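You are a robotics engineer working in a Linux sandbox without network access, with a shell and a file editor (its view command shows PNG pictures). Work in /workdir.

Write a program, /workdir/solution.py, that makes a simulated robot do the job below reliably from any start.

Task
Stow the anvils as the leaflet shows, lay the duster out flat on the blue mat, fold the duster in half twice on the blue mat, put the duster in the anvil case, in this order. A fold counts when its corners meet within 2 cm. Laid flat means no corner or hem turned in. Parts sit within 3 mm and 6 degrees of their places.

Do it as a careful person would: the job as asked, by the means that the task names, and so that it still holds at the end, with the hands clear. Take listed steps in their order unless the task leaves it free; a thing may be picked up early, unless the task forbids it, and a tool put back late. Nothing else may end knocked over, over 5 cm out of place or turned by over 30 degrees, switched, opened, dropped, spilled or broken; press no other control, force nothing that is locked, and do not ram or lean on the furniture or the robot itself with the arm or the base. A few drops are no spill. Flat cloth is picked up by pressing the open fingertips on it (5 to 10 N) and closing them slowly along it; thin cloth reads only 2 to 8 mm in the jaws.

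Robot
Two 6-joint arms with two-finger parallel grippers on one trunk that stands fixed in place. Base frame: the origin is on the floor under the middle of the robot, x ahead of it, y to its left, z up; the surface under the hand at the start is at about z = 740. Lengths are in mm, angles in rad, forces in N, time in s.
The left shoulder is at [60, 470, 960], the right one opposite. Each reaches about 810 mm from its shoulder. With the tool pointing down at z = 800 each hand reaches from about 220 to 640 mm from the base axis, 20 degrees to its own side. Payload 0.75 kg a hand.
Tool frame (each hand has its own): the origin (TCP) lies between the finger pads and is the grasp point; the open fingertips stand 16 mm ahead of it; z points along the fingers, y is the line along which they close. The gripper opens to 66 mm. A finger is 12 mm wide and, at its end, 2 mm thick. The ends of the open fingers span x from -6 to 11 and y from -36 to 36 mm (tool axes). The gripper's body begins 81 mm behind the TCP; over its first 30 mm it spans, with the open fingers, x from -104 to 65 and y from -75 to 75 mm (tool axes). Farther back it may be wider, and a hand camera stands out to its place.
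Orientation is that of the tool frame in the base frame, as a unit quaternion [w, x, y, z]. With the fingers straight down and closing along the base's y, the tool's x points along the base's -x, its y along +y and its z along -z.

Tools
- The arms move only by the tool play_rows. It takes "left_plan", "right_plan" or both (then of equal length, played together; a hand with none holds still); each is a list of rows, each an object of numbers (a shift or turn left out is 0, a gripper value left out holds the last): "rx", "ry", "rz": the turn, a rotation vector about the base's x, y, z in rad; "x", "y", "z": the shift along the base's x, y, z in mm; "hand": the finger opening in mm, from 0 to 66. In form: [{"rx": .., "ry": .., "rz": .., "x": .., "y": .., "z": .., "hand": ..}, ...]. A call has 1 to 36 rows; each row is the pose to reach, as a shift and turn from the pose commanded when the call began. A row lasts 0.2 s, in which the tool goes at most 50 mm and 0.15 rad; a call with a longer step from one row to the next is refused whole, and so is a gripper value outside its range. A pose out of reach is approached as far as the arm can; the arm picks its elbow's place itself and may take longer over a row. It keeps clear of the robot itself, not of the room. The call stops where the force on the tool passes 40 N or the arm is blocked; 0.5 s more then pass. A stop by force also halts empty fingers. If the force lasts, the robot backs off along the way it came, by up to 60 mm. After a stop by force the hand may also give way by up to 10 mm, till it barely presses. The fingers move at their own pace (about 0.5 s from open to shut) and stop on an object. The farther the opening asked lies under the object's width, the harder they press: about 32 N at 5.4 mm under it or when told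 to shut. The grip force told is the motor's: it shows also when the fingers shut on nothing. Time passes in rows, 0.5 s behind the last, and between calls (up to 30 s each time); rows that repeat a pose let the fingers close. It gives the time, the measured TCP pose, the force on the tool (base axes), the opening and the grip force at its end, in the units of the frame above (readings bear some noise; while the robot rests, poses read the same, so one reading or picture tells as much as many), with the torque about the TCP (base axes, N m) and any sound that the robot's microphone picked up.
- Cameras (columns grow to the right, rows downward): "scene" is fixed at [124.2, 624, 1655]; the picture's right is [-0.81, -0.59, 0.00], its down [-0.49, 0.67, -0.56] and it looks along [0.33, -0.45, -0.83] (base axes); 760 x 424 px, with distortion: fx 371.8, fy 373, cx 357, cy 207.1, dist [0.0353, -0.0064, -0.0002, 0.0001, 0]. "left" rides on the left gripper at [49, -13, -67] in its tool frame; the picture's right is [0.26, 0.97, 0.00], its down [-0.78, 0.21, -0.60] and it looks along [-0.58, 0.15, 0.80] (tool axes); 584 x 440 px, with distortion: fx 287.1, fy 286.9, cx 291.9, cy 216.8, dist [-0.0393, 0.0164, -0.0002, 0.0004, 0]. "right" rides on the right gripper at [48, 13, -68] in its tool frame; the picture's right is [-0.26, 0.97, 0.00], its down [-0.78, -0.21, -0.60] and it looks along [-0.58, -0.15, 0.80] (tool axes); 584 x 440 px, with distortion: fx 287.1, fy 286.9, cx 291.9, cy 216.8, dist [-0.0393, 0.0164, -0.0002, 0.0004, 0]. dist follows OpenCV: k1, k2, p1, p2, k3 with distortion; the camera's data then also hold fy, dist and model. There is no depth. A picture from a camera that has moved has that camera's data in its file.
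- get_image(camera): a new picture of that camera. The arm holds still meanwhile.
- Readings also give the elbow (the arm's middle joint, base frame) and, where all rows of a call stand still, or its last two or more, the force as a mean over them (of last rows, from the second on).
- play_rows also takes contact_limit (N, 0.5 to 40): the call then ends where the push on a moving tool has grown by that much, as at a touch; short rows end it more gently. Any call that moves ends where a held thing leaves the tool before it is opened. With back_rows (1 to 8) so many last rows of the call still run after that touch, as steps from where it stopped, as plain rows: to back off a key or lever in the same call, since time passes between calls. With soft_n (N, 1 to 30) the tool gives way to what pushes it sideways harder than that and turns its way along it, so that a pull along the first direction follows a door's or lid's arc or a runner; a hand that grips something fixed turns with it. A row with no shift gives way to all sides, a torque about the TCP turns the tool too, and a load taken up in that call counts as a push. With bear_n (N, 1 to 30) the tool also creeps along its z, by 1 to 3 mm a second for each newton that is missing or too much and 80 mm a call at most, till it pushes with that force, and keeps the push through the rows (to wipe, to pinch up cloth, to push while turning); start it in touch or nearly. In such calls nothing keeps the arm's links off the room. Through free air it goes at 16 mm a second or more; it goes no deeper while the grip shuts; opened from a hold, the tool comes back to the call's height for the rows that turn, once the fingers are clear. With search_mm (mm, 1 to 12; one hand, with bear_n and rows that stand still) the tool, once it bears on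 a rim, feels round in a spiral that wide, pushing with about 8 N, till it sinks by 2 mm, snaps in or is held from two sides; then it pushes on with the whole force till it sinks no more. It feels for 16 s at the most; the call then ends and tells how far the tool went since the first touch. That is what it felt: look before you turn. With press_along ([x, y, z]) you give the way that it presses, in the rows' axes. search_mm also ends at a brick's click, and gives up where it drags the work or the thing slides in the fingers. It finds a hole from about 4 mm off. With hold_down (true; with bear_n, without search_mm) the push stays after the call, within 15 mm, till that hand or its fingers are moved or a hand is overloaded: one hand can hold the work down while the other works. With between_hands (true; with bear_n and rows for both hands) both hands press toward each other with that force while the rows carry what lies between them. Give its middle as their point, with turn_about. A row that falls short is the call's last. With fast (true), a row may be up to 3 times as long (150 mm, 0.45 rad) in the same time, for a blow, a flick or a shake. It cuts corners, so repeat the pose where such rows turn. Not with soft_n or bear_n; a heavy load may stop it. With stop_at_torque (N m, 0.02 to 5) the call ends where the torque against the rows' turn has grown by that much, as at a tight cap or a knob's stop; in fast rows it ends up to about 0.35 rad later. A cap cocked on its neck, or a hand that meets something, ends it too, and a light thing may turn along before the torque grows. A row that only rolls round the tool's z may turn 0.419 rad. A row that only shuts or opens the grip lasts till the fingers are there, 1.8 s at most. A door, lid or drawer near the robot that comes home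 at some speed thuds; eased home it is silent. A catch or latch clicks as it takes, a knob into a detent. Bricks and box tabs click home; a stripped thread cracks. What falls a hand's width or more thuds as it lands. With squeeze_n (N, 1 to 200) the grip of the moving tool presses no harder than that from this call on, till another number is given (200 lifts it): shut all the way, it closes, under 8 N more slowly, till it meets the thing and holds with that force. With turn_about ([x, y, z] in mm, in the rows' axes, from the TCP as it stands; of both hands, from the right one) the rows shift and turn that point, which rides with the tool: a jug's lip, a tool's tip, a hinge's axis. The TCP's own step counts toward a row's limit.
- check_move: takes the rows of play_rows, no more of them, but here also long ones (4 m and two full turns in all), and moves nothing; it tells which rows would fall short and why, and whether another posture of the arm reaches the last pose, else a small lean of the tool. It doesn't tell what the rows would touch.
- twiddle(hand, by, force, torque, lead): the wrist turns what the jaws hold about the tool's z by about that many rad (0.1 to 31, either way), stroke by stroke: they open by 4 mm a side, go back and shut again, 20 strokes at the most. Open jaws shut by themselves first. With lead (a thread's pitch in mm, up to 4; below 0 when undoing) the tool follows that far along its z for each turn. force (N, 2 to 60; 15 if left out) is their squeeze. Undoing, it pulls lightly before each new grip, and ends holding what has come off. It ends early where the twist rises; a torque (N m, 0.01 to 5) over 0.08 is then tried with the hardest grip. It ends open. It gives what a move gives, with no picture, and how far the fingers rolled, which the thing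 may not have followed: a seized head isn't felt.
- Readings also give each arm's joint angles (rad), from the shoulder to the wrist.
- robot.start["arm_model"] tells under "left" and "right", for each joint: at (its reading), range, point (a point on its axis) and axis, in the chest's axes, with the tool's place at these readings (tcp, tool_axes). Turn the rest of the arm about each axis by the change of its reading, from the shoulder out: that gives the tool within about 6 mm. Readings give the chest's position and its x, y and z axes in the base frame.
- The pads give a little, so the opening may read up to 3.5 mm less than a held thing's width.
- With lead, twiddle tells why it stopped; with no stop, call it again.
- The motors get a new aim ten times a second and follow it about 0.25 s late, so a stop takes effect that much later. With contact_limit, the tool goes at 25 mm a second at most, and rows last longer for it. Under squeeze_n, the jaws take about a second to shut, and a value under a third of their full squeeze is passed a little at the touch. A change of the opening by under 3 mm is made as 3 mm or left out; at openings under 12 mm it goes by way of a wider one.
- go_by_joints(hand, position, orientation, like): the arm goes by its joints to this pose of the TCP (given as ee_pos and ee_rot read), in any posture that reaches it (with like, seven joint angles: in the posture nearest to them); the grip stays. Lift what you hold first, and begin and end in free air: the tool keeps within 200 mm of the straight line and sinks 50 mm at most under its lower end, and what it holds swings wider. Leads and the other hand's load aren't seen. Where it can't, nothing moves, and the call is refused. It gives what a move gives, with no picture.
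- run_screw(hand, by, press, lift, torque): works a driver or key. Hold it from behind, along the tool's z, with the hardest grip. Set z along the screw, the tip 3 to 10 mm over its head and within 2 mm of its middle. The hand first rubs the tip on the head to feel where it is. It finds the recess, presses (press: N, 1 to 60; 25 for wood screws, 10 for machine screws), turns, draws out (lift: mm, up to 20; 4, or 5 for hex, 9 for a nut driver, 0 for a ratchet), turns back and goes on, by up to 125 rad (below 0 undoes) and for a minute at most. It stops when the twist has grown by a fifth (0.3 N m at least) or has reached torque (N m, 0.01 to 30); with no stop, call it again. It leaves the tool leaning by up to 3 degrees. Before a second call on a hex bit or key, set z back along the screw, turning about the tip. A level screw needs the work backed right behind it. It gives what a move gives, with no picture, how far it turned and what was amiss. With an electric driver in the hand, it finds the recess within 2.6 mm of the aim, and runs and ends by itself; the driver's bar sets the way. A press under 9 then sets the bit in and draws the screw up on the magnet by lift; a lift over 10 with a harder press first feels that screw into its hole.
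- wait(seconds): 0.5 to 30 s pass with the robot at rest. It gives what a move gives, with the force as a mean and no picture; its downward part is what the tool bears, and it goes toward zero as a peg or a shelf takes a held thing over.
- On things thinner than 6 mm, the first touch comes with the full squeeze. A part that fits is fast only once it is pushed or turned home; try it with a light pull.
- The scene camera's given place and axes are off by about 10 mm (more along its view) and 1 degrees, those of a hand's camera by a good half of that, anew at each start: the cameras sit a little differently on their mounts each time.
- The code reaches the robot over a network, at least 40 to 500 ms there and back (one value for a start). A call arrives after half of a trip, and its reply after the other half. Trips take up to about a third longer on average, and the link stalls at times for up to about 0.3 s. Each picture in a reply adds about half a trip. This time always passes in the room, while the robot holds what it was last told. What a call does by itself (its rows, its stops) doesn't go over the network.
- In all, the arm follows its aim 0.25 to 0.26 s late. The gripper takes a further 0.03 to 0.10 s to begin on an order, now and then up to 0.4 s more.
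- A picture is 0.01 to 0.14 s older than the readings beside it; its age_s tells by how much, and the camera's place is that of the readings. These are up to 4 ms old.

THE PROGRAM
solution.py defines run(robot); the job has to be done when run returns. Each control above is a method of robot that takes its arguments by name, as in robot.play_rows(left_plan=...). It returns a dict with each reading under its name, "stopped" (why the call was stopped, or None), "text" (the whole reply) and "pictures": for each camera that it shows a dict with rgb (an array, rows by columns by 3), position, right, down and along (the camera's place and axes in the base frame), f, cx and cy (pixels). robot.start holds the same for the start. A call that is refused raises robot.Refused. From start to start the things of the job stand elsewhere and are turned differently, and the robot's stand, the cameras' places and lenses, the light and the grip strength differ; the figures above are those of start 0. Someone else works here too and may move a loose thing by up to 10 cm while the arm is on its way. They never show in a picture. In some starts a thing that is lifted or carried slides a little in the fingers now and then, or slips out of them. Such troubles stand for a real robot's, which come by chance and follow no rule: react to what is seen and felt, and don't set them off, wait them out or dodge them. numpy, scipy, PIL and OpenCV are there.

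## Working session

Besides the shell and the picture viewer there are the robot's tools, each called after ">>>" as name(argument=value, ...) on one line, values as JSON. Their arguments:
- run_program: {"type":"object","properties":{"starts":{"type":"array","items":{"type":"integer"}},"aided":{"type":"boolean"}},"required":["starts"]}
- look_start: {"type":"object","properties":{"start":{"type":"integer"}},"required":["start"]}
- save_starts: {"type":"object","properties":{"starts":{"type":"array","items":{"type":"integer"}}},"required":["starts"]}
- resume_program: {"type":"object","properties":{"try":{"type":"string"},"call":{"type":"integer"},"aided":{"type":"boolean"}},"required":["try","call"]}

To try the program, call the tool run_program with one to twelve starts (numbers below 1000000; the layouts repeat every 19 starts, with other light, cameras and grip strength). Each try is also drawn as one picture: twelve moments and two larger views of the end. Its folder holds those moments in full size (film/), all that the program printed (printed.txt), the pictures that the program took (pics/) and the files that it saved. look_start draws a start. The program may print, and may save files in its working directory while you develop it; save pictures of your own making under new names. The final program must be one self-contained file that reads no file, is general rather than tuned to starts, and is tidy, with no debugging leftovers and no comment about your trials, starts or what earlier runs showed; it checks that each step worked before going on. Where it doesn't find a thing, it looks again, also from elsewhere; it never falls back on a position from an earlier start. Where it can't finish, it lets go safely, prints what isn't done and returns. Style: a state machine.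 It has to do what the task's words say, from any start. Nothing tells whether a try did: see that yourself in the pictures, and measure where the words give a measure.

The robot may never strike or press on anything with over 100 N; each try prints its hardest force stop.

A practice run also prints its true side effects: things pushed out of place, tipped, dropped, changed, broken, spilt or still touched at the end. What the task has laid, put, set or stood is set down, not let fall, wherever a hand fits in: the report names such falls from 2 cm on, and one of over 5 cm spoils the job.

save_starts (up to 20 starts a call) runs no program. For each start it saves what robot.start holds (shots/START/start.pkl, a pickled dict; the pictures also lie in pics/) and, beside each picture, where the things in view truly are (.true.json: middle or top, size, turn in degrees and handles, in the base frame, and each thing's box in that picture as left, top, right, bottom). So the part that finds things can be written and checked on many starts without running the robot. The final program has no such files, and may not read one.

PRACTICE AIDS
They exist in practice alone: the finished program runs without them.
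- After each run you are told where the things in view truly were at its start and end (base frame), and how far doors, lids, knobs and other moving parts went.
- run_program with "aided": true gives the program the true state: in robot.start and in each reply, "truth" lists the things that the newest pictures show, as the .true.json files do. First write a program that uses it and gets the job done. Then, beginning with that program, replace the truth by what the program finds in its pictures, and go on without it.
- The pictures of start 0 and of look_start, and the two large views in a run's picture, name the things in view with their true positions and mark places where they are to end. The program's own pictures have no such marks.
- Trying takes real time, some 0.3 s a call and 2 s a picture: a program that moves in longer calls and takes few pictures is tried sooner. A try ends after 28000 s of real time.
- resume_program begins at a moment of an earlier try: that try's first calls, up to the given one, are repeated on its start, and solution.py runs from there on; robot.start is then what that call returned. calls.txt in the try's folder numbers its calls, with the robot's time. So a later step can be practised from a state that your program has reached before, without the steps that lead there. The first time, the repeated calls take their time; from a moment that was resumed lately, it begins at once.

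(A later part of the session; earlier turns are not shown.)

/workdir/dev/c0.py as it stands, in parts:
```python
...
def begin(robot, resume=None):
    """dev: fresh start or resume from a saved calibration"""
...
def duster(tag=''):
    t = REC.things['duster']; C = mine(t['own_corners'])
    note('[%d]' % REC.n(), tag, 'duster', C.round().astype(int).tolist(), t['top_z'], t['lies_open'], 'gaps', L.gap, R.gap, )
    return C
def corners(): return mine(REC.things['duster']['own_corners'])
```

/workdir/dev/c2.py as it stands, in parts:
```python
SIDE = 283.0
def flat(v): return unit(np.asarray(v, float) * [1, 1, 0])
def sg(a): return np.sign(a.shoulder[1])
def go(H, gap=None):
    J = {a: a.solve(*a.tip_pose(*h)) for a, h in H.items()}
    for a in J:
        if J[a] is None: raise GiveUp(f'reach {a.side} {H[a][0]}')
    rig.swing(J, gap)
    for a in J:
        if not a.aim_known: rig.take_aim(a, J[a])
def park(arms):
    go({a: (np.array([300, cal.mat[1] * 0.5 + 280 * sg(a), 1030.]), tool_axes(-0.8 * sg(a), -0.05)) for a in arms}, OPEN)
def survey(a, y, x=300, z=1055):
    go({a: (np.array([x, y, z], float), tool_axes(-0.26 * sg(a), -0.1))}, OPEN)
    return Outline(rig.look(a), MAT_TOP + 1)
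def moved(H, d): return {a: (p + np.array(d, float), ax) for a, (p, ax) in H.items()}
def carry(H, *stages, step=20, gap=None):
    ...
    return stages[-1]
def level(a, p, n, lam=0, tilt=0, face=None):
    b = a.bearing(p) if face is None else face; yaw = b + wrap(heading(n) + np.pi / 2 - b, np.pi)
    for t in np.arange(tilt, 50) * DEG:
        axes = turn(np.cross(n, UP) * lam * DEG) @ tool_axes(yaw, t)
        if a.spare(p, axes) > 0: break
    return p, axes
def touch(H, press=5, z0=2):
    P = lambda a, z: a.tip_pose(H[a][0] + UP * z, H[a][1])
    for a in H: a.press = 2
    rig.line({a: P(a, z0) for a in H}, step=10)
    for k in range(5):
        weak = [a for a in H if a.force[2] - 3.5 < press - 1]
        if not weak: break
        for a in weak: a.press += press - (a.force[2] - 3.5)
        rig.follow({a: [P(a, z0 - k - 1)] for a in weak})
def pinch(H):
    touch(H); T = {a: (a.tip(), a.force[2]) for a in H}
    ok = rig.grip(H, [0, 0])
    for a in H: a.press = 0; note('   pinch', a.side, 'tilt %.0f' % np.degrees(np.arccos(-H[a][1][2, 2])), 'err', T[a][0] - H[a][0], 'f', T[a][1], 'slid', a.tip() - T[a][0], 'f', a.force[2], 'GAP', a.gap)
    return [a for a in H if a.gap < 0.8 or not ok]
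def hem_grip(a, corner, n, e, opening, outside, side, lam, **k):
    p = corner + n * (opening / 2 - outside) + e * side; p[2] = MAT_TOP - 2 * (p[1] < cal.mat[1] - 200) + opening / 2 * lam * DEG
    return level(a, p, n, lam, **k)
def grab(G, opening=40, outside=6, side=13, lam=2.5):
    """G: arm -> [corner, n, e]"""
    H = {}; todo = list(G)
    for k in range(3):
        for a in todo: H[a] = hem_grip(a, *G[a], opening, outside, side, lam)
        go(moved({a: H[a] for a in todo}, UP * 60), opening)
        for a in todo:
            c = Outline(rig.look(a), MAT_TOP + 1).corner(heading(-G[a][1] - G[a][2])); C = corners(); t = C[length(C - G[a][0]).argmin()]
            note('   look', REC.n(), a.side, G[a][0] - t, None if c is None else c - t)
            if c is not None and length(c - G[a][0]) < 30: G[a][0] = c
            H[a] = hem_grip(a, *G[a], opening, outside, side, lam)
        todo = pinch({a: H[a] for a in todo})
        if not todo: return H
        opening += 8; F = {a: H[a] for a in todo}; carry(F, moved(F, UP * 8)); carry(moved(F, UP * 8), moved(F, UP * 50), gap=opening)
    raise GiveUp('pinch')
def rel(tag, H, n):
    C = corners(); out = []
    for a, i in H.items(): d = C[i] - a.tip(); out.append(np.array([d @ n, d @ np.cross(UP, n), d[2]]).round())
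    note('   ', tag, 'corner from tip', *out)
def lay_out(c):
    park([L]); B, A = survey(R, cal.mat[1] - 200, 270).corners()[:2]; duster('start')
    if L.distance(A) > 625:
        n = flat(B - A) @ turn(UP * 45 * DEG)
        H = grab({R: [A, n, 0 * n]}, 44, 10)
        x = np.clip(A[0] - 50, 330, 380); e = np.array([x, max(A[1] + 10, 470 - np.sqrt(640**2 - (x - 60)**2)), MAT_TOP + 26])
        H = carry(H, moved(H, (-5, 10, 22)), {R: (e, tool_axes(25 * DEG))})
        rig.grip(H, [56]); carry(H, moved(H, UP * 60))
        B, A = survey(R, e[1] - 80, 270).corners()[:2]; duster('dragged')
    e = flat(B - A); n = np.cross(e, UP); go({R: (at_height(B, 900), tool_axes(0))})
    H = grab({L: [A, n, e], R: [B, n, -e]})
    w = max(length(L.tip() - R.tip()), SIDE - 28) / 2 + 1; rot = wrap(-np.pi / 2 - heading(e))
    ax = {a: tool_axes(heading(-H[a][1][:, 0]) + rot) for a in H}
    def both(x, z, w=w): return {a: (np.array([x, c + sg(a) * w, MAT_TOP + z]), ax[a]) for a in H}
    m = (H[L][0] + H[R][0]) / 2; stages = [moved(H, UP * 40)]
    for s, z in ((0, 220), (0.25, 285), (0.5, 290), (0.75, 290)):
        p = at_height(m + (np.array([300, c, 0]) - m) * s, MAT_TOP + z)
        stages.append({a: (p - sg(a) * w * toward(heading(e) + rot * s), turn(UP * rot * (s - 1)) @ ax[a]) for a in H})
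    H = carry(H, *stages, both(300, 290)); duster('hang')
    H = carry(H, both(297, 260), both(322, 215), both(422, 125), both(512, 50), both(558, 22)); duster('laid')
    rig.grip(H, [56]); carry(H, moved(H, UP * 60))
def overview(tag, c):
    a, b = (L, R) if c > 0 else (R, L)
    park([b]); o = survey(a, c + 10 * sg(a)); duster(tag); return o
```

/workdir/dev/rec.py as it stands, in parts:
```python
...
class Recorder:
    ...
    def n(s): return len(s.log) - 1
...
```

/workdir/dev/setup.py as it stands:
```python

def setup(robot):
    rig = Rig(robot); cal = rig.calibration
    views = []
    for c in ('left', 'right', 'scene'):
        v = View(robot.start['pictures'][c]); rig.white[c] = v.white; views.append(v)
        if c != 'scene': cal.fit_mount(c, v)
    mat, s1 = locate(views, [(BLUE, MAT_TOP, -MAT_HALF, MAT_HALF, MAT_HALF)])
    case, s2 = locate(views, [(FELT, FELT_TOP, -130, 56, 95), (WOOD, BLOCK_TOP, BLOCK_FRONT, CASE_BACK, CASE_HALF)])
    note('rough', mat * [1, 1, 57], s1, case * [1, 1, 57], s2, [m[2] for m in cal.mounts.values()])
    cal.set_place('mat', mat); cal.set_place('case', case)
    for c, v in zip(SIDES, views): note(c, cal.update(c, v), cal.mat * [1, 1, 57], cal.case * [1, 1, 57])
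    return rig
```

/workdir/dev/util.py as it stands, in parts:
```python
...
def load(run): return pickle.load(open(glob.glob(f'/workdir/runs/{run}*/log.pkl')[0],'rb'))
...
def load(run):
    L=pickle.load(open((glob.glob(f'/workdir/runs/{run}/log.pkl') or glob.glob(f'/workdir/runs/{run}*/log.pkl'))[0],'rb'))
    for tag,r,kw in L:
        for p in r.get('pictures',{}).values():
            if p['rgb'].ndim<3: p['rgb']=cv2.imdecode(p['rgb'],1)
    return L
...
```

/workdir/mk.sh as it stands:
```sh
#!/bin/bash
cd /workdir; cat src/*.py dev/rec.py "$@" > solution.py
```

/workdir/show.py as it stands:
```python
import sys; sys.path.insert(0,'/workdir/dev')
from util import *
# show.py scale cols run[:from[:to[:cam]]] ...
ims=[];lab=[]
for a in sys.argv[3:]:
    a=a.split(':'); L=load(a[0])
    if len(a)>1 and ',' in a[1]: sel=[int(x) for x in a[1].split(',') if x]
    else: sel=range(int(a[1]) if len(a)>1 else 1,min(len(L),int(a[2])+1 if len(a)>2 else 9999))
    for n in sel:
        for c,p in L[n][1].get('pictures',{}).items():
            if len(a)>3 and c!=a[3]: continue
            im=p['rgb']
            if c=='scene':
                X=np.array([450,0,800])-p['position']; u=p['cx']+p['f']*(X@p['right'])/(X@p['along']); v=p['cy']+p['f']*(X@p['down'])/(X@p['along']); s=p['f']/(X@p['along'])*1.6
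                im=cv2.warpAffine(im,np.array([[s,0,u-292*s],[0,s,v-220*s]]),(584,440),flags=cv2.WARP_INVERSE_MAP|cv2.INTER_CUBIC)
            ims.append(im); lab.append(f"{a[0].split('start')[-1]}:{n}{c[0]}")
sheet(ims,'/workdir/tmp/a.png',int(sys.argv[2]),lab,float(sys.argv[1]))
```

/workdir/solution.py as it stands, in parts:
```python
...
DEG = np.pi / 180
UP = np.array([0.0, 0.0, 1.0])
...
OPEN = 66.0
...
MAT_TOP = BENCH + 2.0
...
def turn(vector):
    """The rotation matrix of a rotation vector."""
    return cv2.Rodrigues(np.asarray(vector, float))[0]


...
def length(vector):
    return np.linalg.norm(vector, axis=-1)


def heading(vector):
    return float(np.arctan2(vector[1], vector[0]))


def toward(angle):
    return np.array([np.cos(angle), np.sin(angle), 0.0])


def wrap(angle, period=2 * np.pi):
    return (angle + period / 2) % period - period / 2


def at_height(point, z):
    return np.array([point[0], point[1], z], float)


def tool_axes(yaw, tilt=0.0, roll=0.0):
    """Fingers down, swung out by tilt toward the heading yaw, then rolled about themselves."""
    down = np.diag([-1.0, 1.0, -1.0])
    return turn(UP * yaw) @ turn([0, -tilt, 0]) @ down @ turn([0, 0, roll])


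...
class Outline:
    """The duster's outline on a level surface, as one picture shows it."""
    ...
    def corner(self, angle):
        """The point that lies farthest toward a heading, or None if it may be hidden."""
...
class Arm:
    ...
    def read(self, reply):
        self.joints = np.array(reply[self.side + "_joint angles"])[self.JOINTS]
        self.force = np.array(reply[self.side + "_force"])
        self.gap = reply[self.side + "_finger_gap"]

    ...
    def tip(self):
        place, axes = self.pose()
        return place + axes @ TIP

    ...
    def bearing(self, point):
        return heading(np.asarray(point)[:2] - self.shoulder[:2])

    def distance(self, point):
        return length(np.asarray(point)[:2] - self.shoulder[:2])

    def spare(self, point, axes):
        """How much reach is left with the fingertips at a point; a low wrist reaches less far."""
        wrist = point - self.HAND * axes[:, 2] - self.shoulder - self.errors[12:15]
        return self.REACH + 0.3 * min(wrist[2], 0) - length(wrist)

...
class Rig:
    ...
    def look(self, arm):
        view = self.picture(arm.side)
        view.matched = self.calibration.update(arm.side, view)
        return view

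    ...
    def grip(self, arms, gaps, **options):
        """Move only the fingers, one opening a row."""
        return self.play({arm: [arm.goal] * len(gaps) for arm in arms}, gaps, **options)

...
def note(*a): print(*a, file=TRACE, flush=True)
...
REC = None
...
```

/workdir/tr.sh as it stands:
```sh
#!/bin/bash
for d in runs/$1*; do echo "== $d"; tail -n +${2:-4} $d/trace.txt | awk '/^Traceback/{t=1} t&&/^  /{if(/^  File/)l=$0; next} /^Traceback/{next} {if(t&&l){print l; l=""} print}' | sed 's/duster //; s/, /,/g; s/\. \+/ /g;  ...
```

View /workdir/tmp/a.png

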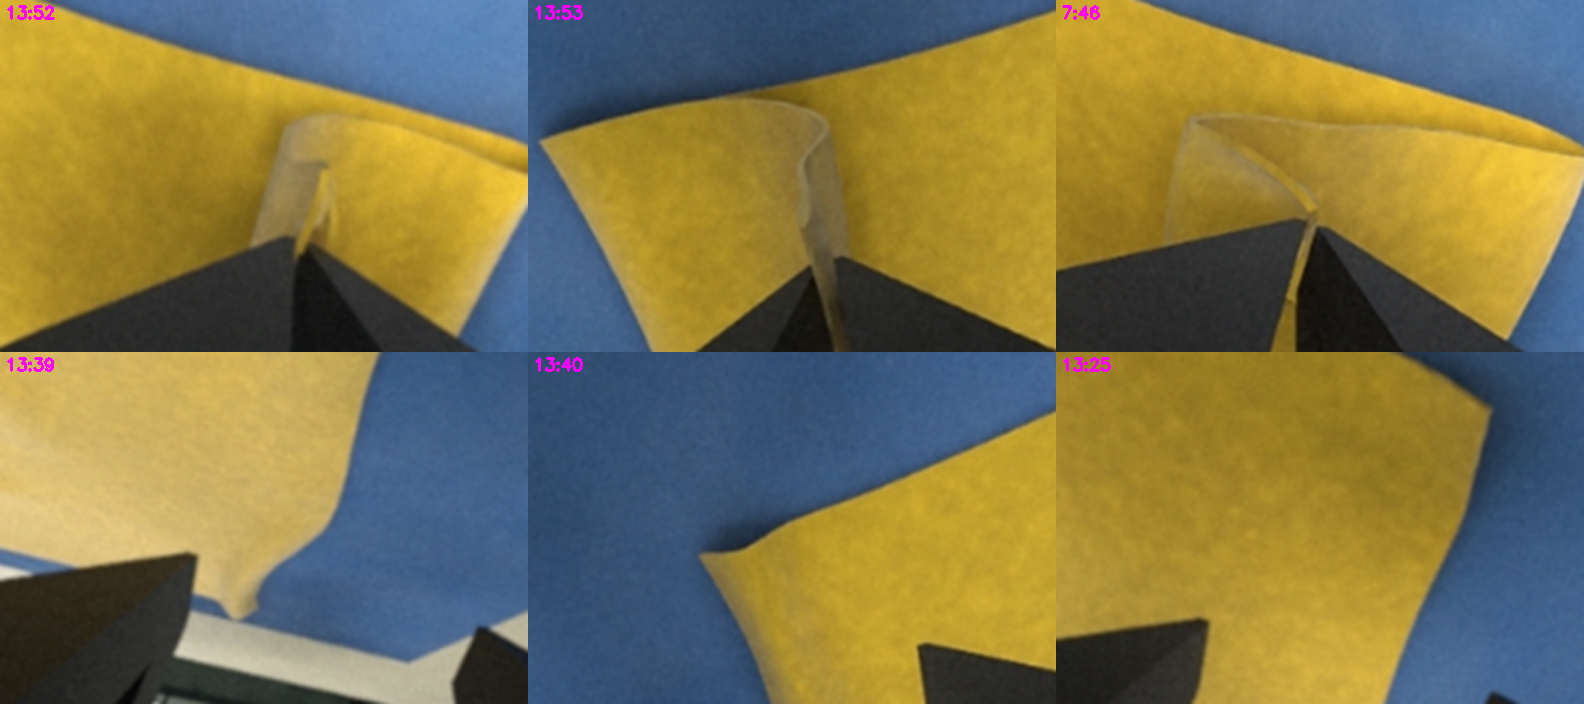

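```bash
cd /workdir && cat > tmp/q.py <<'E'
import sys; sys.path.insert(0,'dev')
from util import *
for s in range(19):
    T={}
    for f in glob.glob(f'shots/{s}/pics/*.true.json'):
        d=json.load(open(f))
        for t in (d if isinstance(d,list) else d.get('things',d.get('truth'))): T[t['name']]=t
    D,C,B,A=np.array(T['duster']['own_corners']).astype(int)
    print(s,int(T['blue mat']['top'][1]),'A',*A[:2],'B',*B[:2],'D',*D,'h %.0f'%np.degrees(np.arctan2(*(B-A)[1::-1])),'LA %.0f RB %.0f'%(np.hypot(A[0]-60,A[1]-470),np.hypot(B[0]-60,B[1]+470)), *['%s %d,%d'%(n[0],T[n+' anvil']['centre'][0],T[n+' anvil']['centre'][1]-T['blue mat']['top'][1]) for n in ('flat','vee','ball','spot') if n+' anvil' in T])
E
python3 tmp/q.py
```

```text
0 25 A 390 -67 B 658 -151 D 300 -336 741 h -17 LA 630 RB 678 f 343,308 v 315,467 b 454,528 s 284,218
1 -25 A 338 -255 B 619 -232 D 356 -469 668 h 5 LA 776 RB 608 f 389,509 v 293,406 b 297,345 s 302,282
2 -25 A 434 -202 B 713 -237 D 395 -478 727 h -7 LA 769 RB 693 f 375,501 v 310,413 b 336,352 s 309,277
3 75 A 361 -139 B 618 -25 D 472 -396 723 h 24 LA 679 RB 714 f 303,275 v 337,480 b 510,493 s 321,358
4 -25 A 381 -207 B 658 -262 D 322 -475 722 h -11 LA 749 RB 633 f 436,485 v 289,470 b 347,404 s 327,280
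5 -125 A 284 -261 B 565 -256 D 284 -545 741 h 1 LA 765 RB 548 f 332,296 v 402,505 b 464,523 s 292,233
6 -125 A 439 -227 B 702 -324 D 336 -491 741 h -20 LA 793 RB 658 f 343,289 v 349,525 b 328,366 s 299,235
7 -25 A 306 -224 B 584 -179 D 348 -487 708 h 9 LA 736 RB 599 f 291,289 v 445,480 b 340,353 s 307,219
8 -125 A 361 -370 B 630 -286 D 441 -576 667 h 17 LA 892 RB 599 f 300,277 v 372,504 b 335,376 s 295,219
9 -25 A 317 -195 B 597 -221 D 287 -476 734 h -5 LA 713 RB 592 f 342,303 v 309,407 b 470,479 s 347,239
10 -25 A 362 -158 B 641 -121 D 395 -440 741 h 8 LA 697 RB 678 f 314,316 v 487,538 b 331,374 s 402,469
11 25 A 325 -152 B 602 -202 D 270 -426 729 h -10 LA 676 RB 605 f 415,537 v 343,443 b 346,243 s 280,258
12 -125 A 341 -270 B 623 -273 D 334 -554 741 h -1 LA 792 RB 596 f 311,328 v 361,502 b 484,540 s 315,224
13 -75 A 452 -257 B 718 -351 D 354 -520 733 h -19 LA 826 RB 669 f 312,298 v 310,405 b 324,481 s 292,227
14 -125 A 468 -247 B 732 -344 D 365 -511 741 h -20 LA 825 RB 684 f 290,290 v 392,543 b 300,370 s 346,289
15 -25 A 344 -121 B 613 -206 D 254 -390 741 h -18 LA 656 RB 613 f 382,503 v 306,407 b 312,322 s 345,267
16 -25 A 368 -149 B 645 -196 D 316 -428 741 h -10 LA 691 RB 646 f 348,334 v 470,490 b 310,425 s 354,244
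17 -25 A 390 -219 B 664 -286 D 318 -471 713 h -14 LA 764 RB 631 f 307,292 v 317,420 b 460,524 s 298,219
18 -25 A 393 -161 B 649 -280 D 270 -417 741 h -25 LA 713 RB 619 f 304,318 v 318,460 b 399,465 s 320,257
```

```bash
cd /workdir && python3 - <<'E'
p='dev/c2.py'; s=open(p).read()
a=s.index('def level('); b=s.index('def touch(')
s=s[:a]+'''def level(a, p, n, lam=0, tilt=0, face=None):
    b = a.bearing(p); f = b if face is None else face; yaw = f + wrap(heading(n) + np.pi / 2 - f, np.pi)
    for t, dev in [(t, 0) for t in range(tilt, 23)] + [(22, d) for d in np.linspace(0, 1, 21)] + [(t, 1) for t in range(23, 46)]:
        axes = turn(UP * dev * (b - yaw)) @ turn(np.cross(n, UP) * lam * DEG) @ tool_axes(yaw, t * DEG)
        if a.spare(p, axes) > 0: break
    return p, axes
def yaw_of(axes): return heading(np.cross(axes[:, 1], UP))
'''+s[b:]
s=s.replace("def survey(a, y, x=300, z=1055):","def survey(a, y, x=345, z=1055):").replace("tool_axes(-0.26 * sg(a), -0.1))}, OPEN)","tool_axes(-0.26 * sg(a), -0.06))}, OPEN)")
a=s.index('    if L.distance(A) > 625:'); b=s.index('    def both(')
s=s[:a]+'''    e = flat(B - A); H = grab({R: [A, np.cross(e, UP), e]}, side=VAR['dside'])
    p = np.array([300, max(A[1] + 30, -85), MAT_TOP + 26]) + (VAR['dside'] - 5, -25, 0)
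    H = carry(H, moved(H, (-5, 10, 22)), {R: (p, tool_axes((heading(e) - 0.3) / 2))})
    rig.grip(H, [56]); carry(H, moved(H, UP * 60))
    B, A = survey(R, p[1] - 60, 290).corners()[:2]; duster('dragged')
    e = flat(B - A); n = np.cross(e, UP); go({R: (at_height(B, 900), tool_axes(0.4))})
    H = grab({L: [A, n, e], R: [B, n, -e]}, side=VAR['side']); rel('held', {L: 3, R: 2}, n)
    w = SIDE / 2 - VAR['side']; rot = wrap(-np.pi / 2 - heading(e))
    ax = {a: tool_axes(yaw_of(H[a][1]) + rot) for a in H}
'''+s[b:]
s=s.replace("both(297, 260), both(322, 215), both(422, 125), both(512, 50), both(558, 22)","both(292, 260), both(316, 215), both(416, 125), both(506, 50), both(552, 22)").replace("both(300, 290)); duster('hang')","both(294, 290))").replace("; duster('laid')","; rel('laid', {L: 3, R: 2}, toward(np.pi))")
s=s.replace("            note('   look', REC.n(), a.side, G[a][0] - t, None if c is None else c - t)\n","            if c is None or length((c - t)[:2]) > 4: note('   look', REC.n(), a.side, G[a][0] - t, None if c is None else c - t)\n")
s=s.replace("'err', T[a][0] - H[a][0], 'f', T[a][1], 'slid', a.tip() - T[a][0], 'f', a.force[2], 'GAP', a.gap)","'z %.1f' % (T[a][0] - H[a][0])[2], 'f', T[a][1], 'slid %.0f' % length(a.tip() - T[a][0]), 'f', a.force[2], 'GAP', a.gap)")
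open(p,'w').write(s)
E
cat > dev/e11.py <<'E'
def fold_once(c):
    FL, NL, NR, FR = overview('released', c).corners()
    ey = flat(FL - FR); n = np.cross(UP, ey); idx = {L: 3, R: 2}; low = {L: 0, R: 1}
    def miss(tag): C = corners(); note('   ', tag, 'miss', *[(C[idx[a]] - C[low[a]]).round() for a in idx])
    H0 = H = grab({L: [FL, n, -ey], R: [FR, n, ey]}, side=VAR['side']); rel('held', idx, n)
    w = SIDE / 2 - VAR['side']; T = {L: NL, R: NR}
    def arc(s, z, d=0):
        ey = flat(T[L] - T[R]); mid = (T[L] + T[R]) / 2 + np.cross(ey, UP) * (32 - d)
        return {a: (at_height(H0[a][0] + (mid + sg(a) * w * ey - H0[a][0]) * s, MAT_TOP + z), tool_axes(heading(-sg(a) * ey))) for a in H0}
    H = carry(H, moved(H, UP * 25 + n * 22), arc(0.45, 66), arc(0.75, 66))
    for a in H:
        p = Outline(rig.look(a), MAT_TOP + 1).corner(sg(a) * 135 * DEG)
        if p is None: note('   no corner', REC.n())
        T[a] = corners()[low[a]] if p is None else p
    H = carry(H, arc(1, 20)); rel('down', idx, n)
    rig.grip(H, [30]); miss('open')
    H = carry(H, arc(1, 9, 10), arc(1, 9, 58), arc(1, 70, 58), step=12); miss('swept')
def fold_twice(c):
    FL, NL, NR, FR = overview('fold 1', c).corners()
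    near, far, S, M, S2, M2 = (R, L, NL, FL, NR, FR) if c < 0 else (L, R, NR, FR, NL, FL)
    ids = [0, 3, 2, 1] if c < 0 else [1, 2, 3, 0]
    n = flat(S2 + M2 - S - M); e = np.cross(n, UP) * sg(near); o, out, lam = VAR['two']
    H = {near: hem_grip(near, S, n, e, o, out, 16, lam, tilt=20, face=0), far: hem_grip(far, M, n, -e, o, out, 12, lam, tilt=-8, face=0)}
    go({near: moved(H, UP * 50)[near]}, o); go({far: moved(H, (50, 60 * sg(far), 110))[far]}, o); go({far: moved(H, UP * 50)[far]})
    pinch(H); H0 = H; H = carry(H, moved(H, UP * 40)); rel('held bottom', {near: ids[0]}, n); rel('held top', {near: ids[1]}, n); rig.look(near); rig.look(far); note(REC.n(), near.gap, far.gap)
    tow = (S2[1] * sg(near) - 72); d = tow - 95
    H = carry(H, moved(H0, UP * 150 - n * d), moved(H0, UP * 95 - n * (tow - 125)), moved(H0, UP * 70 - n * (tow - 200))); duster('mid'); T = {}
    for a, way in ((near, n - e), (far, n + e)):
        T[a] = Outline(rig.look(a), MAT_TOP + 2).corner(heading(way)); note('   corner', REC.n(), T[a])
    if T[near] is None: T[near] = corners()[ids[3]]
    def at(z, d):
        p = at_height(T[near] + 16 * e + (d - 38) * n, MAT_TOP + z)
        return moved(H0, p - H0[near][0])
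    def miss(tag): C = corners()[ids]; note('   ', tag, 'miss', *(C[:3] - C[3]).round())
    H = carry(H, at(28, 0)); miss('down')
    rig.grip(H, [30]); miss('open')
    H = carry(H, at(15, 10), at(15, 64), at(70, 64), step=12); miss('swept')
    go({far: moved(H, (30, 100 * sg(far), 70))[far]}, OPEN); park([far]); survey(near, 0, 320, 900); duster('fold 2')
def main(robot):
    global VAR
    begin(robot); yc = cal.mat[1]; c = np.sign(yc) * min(abs(yc) + 42, 80); k = int(robot.things['duster']['centre'][0])
    VAR = dict(dside=34, side=[14, 22][k % 2], two=(50, 6, 4.5)); note(VAR)
    lay_out(c); fold_once(c); fold_twice(c)
E
./mk.sh dev/setup.py dev/c0.py dev/c2.py dev/e11.py; python3 -m pyflakes solution.py 2>/dev/null | head; python3 -c "import ast;ast.parse(open('solution.py').read())"
```

```text
(no output)
```

>>> run_program(starts=[3,12,7,0], aided=true)

```text
start 3: the program ran to its end; ended at 57 s after 39 calls; force stops 1, the hardest at 40 N; side effects: none; picture: runs/019_start3/film.png
truly, at the start (base frame, mm): flat anvil middle [303.0, 350.0, 760.0], turned -96.0 degrees; vee anvil middle [337.0, 555.0, 763.0], turned -157.0 degrees; ball anvil middle [510.0, 568.0, 765.0], turned 74.0 degrees; spot anvil middle [321.0, 433.0, 767.0], turned -15.0 degrees; duster middle [546.0, -207.0, 741.0], its own corners [[472.0, -396.0, 723.0], [729.0, -286.0, 742.0], [618.0, -25.0, 743.0], [361.0, -139.0, 741.0]], 100% lying open; blue mat top [485.0, 75.0, 742.0], turned -90.0 degrees; anvil case top [488.0, 395.0, 748.0], turned -90.0 degrees; anvil case middle [525.0, 395.0, 760.0], turned -90.0 degrees
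truly, at the end (base frame, mm): flat anvil middle [303.0, 350.0, 760.0], turned -96.0 degrees; vee anvil middle [337.0, 555.0, 763.0], turned -157.0 degrees; ball anvil middle [510.0, 568.0, 765.0], turned 74.0 degrees; spot anvil middle [321.0, 433.0, 767.0], turned -15.0 degrees; duster middle [473.0, -188.0, 741.0], its own corners [[381.0, -372.0, 741.0], [648.0, -283.0, 742.0], [561.0, -13.0, 743.0], [297.0, -102.0, 746.0]], 100% lying open; blue mat top [485.0, 75.0, 742.0], turned -90.0 degrees; anvil case top [488.0, 395.0, 748.0], turned -90.0 degrees; leaflet middle [821.0, 306.0, 873.0], turned -88.0 degrees; anvil case middle [525.0, 395.0, 760.0], turned -90.0 degrees
d: it found no way there; nothing moved

start 12: the program ran to its end; ended at 142 s after 71 calls; force stops 1, the hardest at 40 N; side effects: ac cloth is still touched; picture: runs/019_start12/film.png
truly, at the start (base frame, mm): flat anvil middle [311.0, 203.0, 760.0], turned -113.0 degrees; vee anvil middle [361.0, 377.0, 763.0], turned -47.0 degrees; ball anvil middle [484.0, 415.0, 765.0], turned 87.0 degrees; spot anvil middle [315.0, 99.0, 767.0], turned -71.0 degrees; duster middle [481.0, -409.0, 741.0], its own corners [[334.0, -554.0, 741.0], [616.0, -556.0, 742.0], [623.0, -273.0, 743.0], [341.0, -270.0, 743.0]], 100% lying open; blue mat top [485.0, -125.0, 742.0], turned -90.0 degrees; anvil case top [488.0, 195.0, 748.0], turned -90.0 degrees; anvil case middle [525.0, 195.0, 760.0], turned -90.0 degrees
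truly, at the end (base frame, mm): flat anvil middle [311.0, 203.0, 760.0], turned -113.0 degrees; vee anvil middle [361.0, 377.0, 763.0], turned -47.0 degrees; ball anvil middle [484.0, 415.0, 765.0], turned 87.0 degrees; spot anvil middle [315.0, 99.0, 767.0], turned -71.0 degrees; duster middle [319.0, -80.0, 752.0], its own corners [[267.0, 33.0, 741.0], [311.0, -206.0, 745.0], [223.0, -24.0, 697.0], [315.0, -166.0, 791.0]], 32% lying open; blue mat top [485.0, -125.0, 742.0], turned -90.0 degrees; anvil case top [488.0, 195.0, 748.0], turned -90.0 degrees; anvil case middle [525.0, 195.0, 760.0], turned -90.0 degrees; leaflet middle [879.0, -22.0, 873.0], turned -107.0 degrees
: a pose is out of the left arm's reach

start 7: the program ran to its end; ended at 77 s after 39 calls; force stops 0; side effects: none; picture: runs/019_start7/film.png
truly, at the start (base frame, mm): flat anvil middle [291.0, 264.0, 760.0], turned -109.0 degrees; vee anvil middle [445.0, 455.0, 763.0], turned -130.0 degrees; ball anvil middle [340.0, 328.0, 765.0], turned 49.0 degrees; spot anvil middle [307.0, 194.0, 767.0], turned -101.0 degrees; duster middle [468.0, -336.0, 740.0], its own corners [[348.0, -487.0, 708.0], [625.0, -459.0, 742.0], [584.0, -179.0, 743.0], [306.0, -224.0, 743.0]], 100% lying open; blue mat top [485.0, -25.0, 742.0], turned -90.0 degrees; anvil case top [488.0, 295.0, 748.0], turned -90.0 degrees; anvil case middle [525.0, 295.0, 760.0], turned -90.0 degrees; red terminal nut middle [620.0, 645.0, 751.0], turned 90.0 degrees; brass test panel middle [697.0, 630.0, 810.0], turned -90.0 degrees; end cap middle [560.0, 680.0, 749.0], turned 90.0 degrees
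truly, at the end (base frame, mm): flat anvil middle [291.0, 264.0, 760.0], turned -109.0 degrees; vee anvil middle [445.0, 455.0, 763.0], turned -130.0 degrees; ball anvil middle [340.0, 328.0, 765.0], turned 49.0 degrees; spot anvil middle [307.0, 194.0, 767.0], turned -101.0 degrees; duster middle [441.0, -65.0, 744.0], its own corners [[295.0, 79.0, 743.0], [308.0, -202.0, 744.0], [568.0, -205.0, 744.0], [570.0, 61.0, 767.0]], 97% lying open; blue mat top [485.0, -25.0, 742.0], turned -90.0 degrees; anvil case top [488.0, 295.0, 748.0], turned -90.0 degrees; anvil case middle [525.0, 295.0, 760.0], turned -90.0 degrees
d type(s) for -: 'float' and 'NoneType'

start 0: the program ran to its end; ended at 110 s after 61 calls; force stops 0; side effects: none; picture: runs/019_start0/film.png
truly, at the start (base frame, mm): flat anvil middle [343.0, 333.0, 760.0], turned -102.0 degrees; vee anvil middle [315.0, 492.0, 763.0], turned 25.0 degrees; ball anvil middle [454.0, 553.0, 765.0], turned -93.0 degrees; spot anvil middle [284.0, 243.0, 767.0], turned -85.0 degrees; duster middle [484.0, -240.0, 741.0], its own corners [[300.0, -336.0, 741.0], [569.0, -420.0, 742.0], [658.0, -151.0, 743.0], [390.0, -67.0, 743.0]], 100% lying open; blue mat top [485.0, 25.0, 742.0], turned -90.0 degrees; anvil case top [488.0, 345.0, 748.0], turned -90.0 degrees; anvil case middle [525.0, 345.0, 760.0], turned -90.0 degrees
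truly, at the end (base frame, mm): flat anvil middle [343.0, 333.0, 760.0], turned -102.0 degrees; vee anvil middle [315.0, 492.0, 763.0], turned 25.0 degrees; ball anvil middle [454.0, 553.0, 765.0], turned -93.0 degrees; spot anvil middle [284.0, 243.0, 767.0], turned -85.0 degrees; duster middle [365.0, 70.0, 744.0], its own corners [[310.0, 214.0, 743.0], [308.0, -68.0, 743.0], [289.0, -54.0, 759.0], [302.0, 212.0, 756.0]], 55% lying open; blue mat top [485.0, 25.0, 742.0], turned -90.0 degrees; anvil case top [488.0, 345.0, 748.0], turned -90.0 degrees
d type(s) for -: 'float' and 'NoneType'
```

```bash
cd /workdir && ./tr.sh 019 4 200 | grep -v " start "
```

```text
== runs/019_start0
{'dside': 34,'side': 14,'two': (50,6,4.5)}
 pinch right tilt 2 z 1.3 f 9.5 slid 3 f 12.6 GAP 2.0
[23] dragged [[264,-311,741],[544,-341,742],[572,-59,743],[303,-32,743]] 761.0 1.0 gaps 65.9 65.9
 pinch left tilt 2 z 1.1 f 10.6 slid 4 f 7.5 GAP 2.3
 pinch right tilt 22 z 2.1 f 8.5 slid 7 f 7.7 GAP 2.3
 held corner from tip [0 -15 -2] [-2 13 -3]
 laid corner from tip [2 -12 -1] [-4 11 -9]
[38] released [[295,210,743],[298,-72,744],[575,-72,743],[569,204,743]] 754.0 1.0 gaps 65.5 65.5
 pinch left tilt 2 z 0.2 f 8.0 slid 6 f 14.2 GAP 4.3
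 pinch right tilt 22 z 4.4 f 8.5 slid 4 f 6.8 GAP 0.0
 pinch right tilt 22 z 2.9 f 9.7 slid 6 f 5.9 GAP 2.7
 held corner from tip [-0 -17 5] [-8 6 -3]
 down corner from tip [-1 -16 4] [-9 10 -10]
 open miss [-3 -2 14] [34 17 4]
 swept miss [-8 -2 13] [-19 14 16]
[61] fold 1 [[311,211,743],[309,-71,743],[290,-57,759],[303,209,756]] 759.0 0.55 gaps 65.9 65.9
 File "solution.py",line 996,in fold_twice
TypeError: unsupported operand type(s) for -: 'float' and 'NoneType'

== runs/019_start12
{'dside': 34,'side': 22,'two': (50,6,4.5)}
 pinch right tilt 2 z 1.2 f 12.6 slid 7 f 15.3 GAP 2.2
[23] dragged [[220,-332,708],[466,-435,742],[567,-169,743],[311,-77,743]] 757.0 1.0 gaps 66.0 66.0
 pinch left tilt 15 z 3.9 f 9.5 slid 4 f 8.1 GAP 2.4
 pinch right tilt 2 z 1.3 f 8.1 slid 6 f 10.8 GAP 2.5
 held corner from tip [-5 -19 -3] [-1 18 -1]
 laid corner from tip [-4 -20 -1] [-1 19 -1]
[38] released [[295,65,743],[299,-216,743],[574,-215,743],[572,60,743]] 755.0 1.0 gaps 65.6 65.7
 [44] CLOSE {'left case': 15}
 [46] CLOSE {'left case': 13}
 [47] CLOSE {'left case': 13}
 pinch left tilt 22 z 3.6 f 10.6 slid 9 f 10.3 GAP 2.3
 pinch right tilt 2 z 0.7 f 10.4 slid 3 f 8.6 GAP 2.3
 held corner from tip [-3 -9 -4] [-1 22 2]
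 no corner 49
 down corner from tip [-8 -10 -8] [-2 22 2]
 open miss [47 -14 3] [12 -2 9]
 swept miss [-33 -13 15] [-13 -4 13]
[56] fold 1 [[309,69,743],[309,-210,743],[296,-214,756],[276,56,758]] 758.0 0.56 gaps 66.0 66.0
 [58] CLOSE {'right platform': 12}
 [59] CLOSE {'right platform': 12}
 [60] CLOSE {'left case': 4,'right platform': 0}
 [61] CLOSE {'left case': 4,'right platform': 0}
 [62] CLOSE {'left case': 3,'right platform': 0}
 [63] CLOSE {'left case': 3,'right platform': 0}
 [63] play_rows stopped in row 1 (left hand): the force on the tool passed its limit at 40 N (the readings are from after the stop); the commanded pose is now the measured one
 pinch right tilt 20 z 0.1 f 8.9 slid 2 f 3.4 GAP 2.4
 pinch left tilt 9 z 2.2 f 10.1 slid 7 f 0.4 GAP 28.6
 [64] CLOSE {'right platform': 0}
 held bottom corner from tip [-23 16 -55]
 held top corner from tip [-1 -10 16]
66 2.4 28.6
[67] mid [[311,76,743],[315,-204,748],[212,-18,704],[288,-4,843]] 843.0 0.39 gaps 28.6 2.4
 corner 68 None
 corner 69 None
 [70] CLOSE {'arms': 6}
 down miss [-46 239 -4] [5 46 53] [-89 182 -48]
 open miss [-45 239 -4] [4 40 46] [-88 182 -48]
 File "solution.py",line 733,in follow
<run_path>.GiveUp: a pose is out of the left arm's reach

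== runs/019_start3
{'dside': 34,'side': 14,'two': (50,6,4.5)}
 pinch right tilt 2 z 2.9 f 7.8 slid 4 f 10.9 GAP 3.8
[22] dragged [[376,-374,741],[643,-286,742],[556,-15,743],[292,-104,746]] 746.0 1.0 gaps 66.1 66.1
 [24] CLOSE {'arms': -8}
 [24] play_rows ['left hand out of reach,approached as far as the arm can: row 12 (row 12: the arm would meet the other arm; short by 11.0 mm and 0.017 rad)']
 [25] go_by_joints stopped (left hand): the force on the tool passed its limit at 40 N (the readings are from after the stop); the commanded pose is now the measured one
 [26] go_by_joints ['the right forearm leant on something,up to 5 N']
 look 27 left [0 0.6 -3 ] None
 look 28 right [-1.1 -1.8 0 ] [3.9 -2.1 0 ]
 [29] CLOSE {'arms': -3,'left platform': 9}
 [29] play_rows ['left hand out of reach,approached as far as the arm can: row 6 (row 6: the arm would meet the other arm; short by 8.0 mm and 0.0 rad)']
 [30] CLOSE {'left platform': 9}
 [30] play_rows ['left hand out of reach,approached as far as the arm can: row 1 (row 1: the arm would meet the other arm; short by 40.0 mm and 0.035 rad)']
 [31] CLOSE {'left platform': 9}
 [31] play_rows ['left hand out of reach,approached as far as the arm can: row 1 (row 1: the arm would meet the other arm; short by 32.0 mm and 0.017 rad)']
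 [32] CLOSE {'left platform': 9}
 [32] play_rows ['left hand out of reach,approached as far as the arm can: row 1 (row 1: the arm would meet the other arm; short by 32.0 mm and 0.017 rad)']
 [33] CLOSE {'left platform': 9}
 [33] play_rows ['left hand out of reach,approached as far as the arm can: row 1 (row 1: the arm would meet the other arm; short by 32.0 mm and 0.017 rad)']
 [34] CLOSE {'left platform': 9}
 [34] play_rows ['left hand out of reach,approached as far as the arm can: row 1 (row 1: the arm would meet the other arm; short by 33.0 mm and 0.017 rad)']
 [35] CLOSE {'arms': -2}
 pinch left tilt 22 z 104.6 f 2.4 slid 4 f -2.3 GAP 0.0
 pinch right tilt 22 z 10.0 f 3.1 slid 12 f -0.6 GAP 0.0
 [36] CLOSE {'left platform': 9}
 [36] play_rows ['left hand out of reach,approached as far as the arm can: row 1 (row 1: the arm would meet the other arm; short by 29.0 mm and 0.017 rad)']
 [37] CLOSE {'left platform': 14}
 [37] play_rows ['left hand out of reach,approached as far as the arm can: row 1 (row 1: the arm would meet the other arm; short by 36.0 mm and 0.035 rad)','right hand out of reach,approached as far a
 [38] CLOSE {'arms': -7}
 [38] play_rows ['right hand out of reach,approached as far as the arm can: row 1 (row 1: the arm would meet the other arm; short by 38.0 mm and 0.052 rad)']
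Refused: it found no way there; nothing moved

== runs/019_start7
{'dside': 34,'side': 14,'two': (50,6,4.5)}
 pinch right tilt 2 z 3.6 f 10.6 slid 5 f 13.8 GAP 4.3
[22] dragged [[221,-361,739],[493,-435,742],[571,-162,743],[300,-91,746]] 747.0 1.0 gaps 66.1 65.9
 pinch left tilt 18 z 2.7 f 12.3 slid 5 f 9.8 GAP 1.6
 pinch right tilt 3 z 1.8 f 10.2 slid 7 f 13.2 GAP 2.2
 held corner from tip [-0 7 15] [0 10 -2]
 laid corner from tip [4 9 14] [1 12 -3]
[39] released [[294,75,743],[306,-206,744],[566,-210,744],[569,56,767]] 767.0 0.97 gaps 66.1 66.1
 File "solution.py",line 977,in fold_once
TypeError: unsupported operand type(s) for -: 'float' and 'NoneType'
```

```bash
cd /workdir && python3 show.py 0.7 4 019_start0:61, 019_start7:39, 019_start12:38,56
```

```text
(no output)
```

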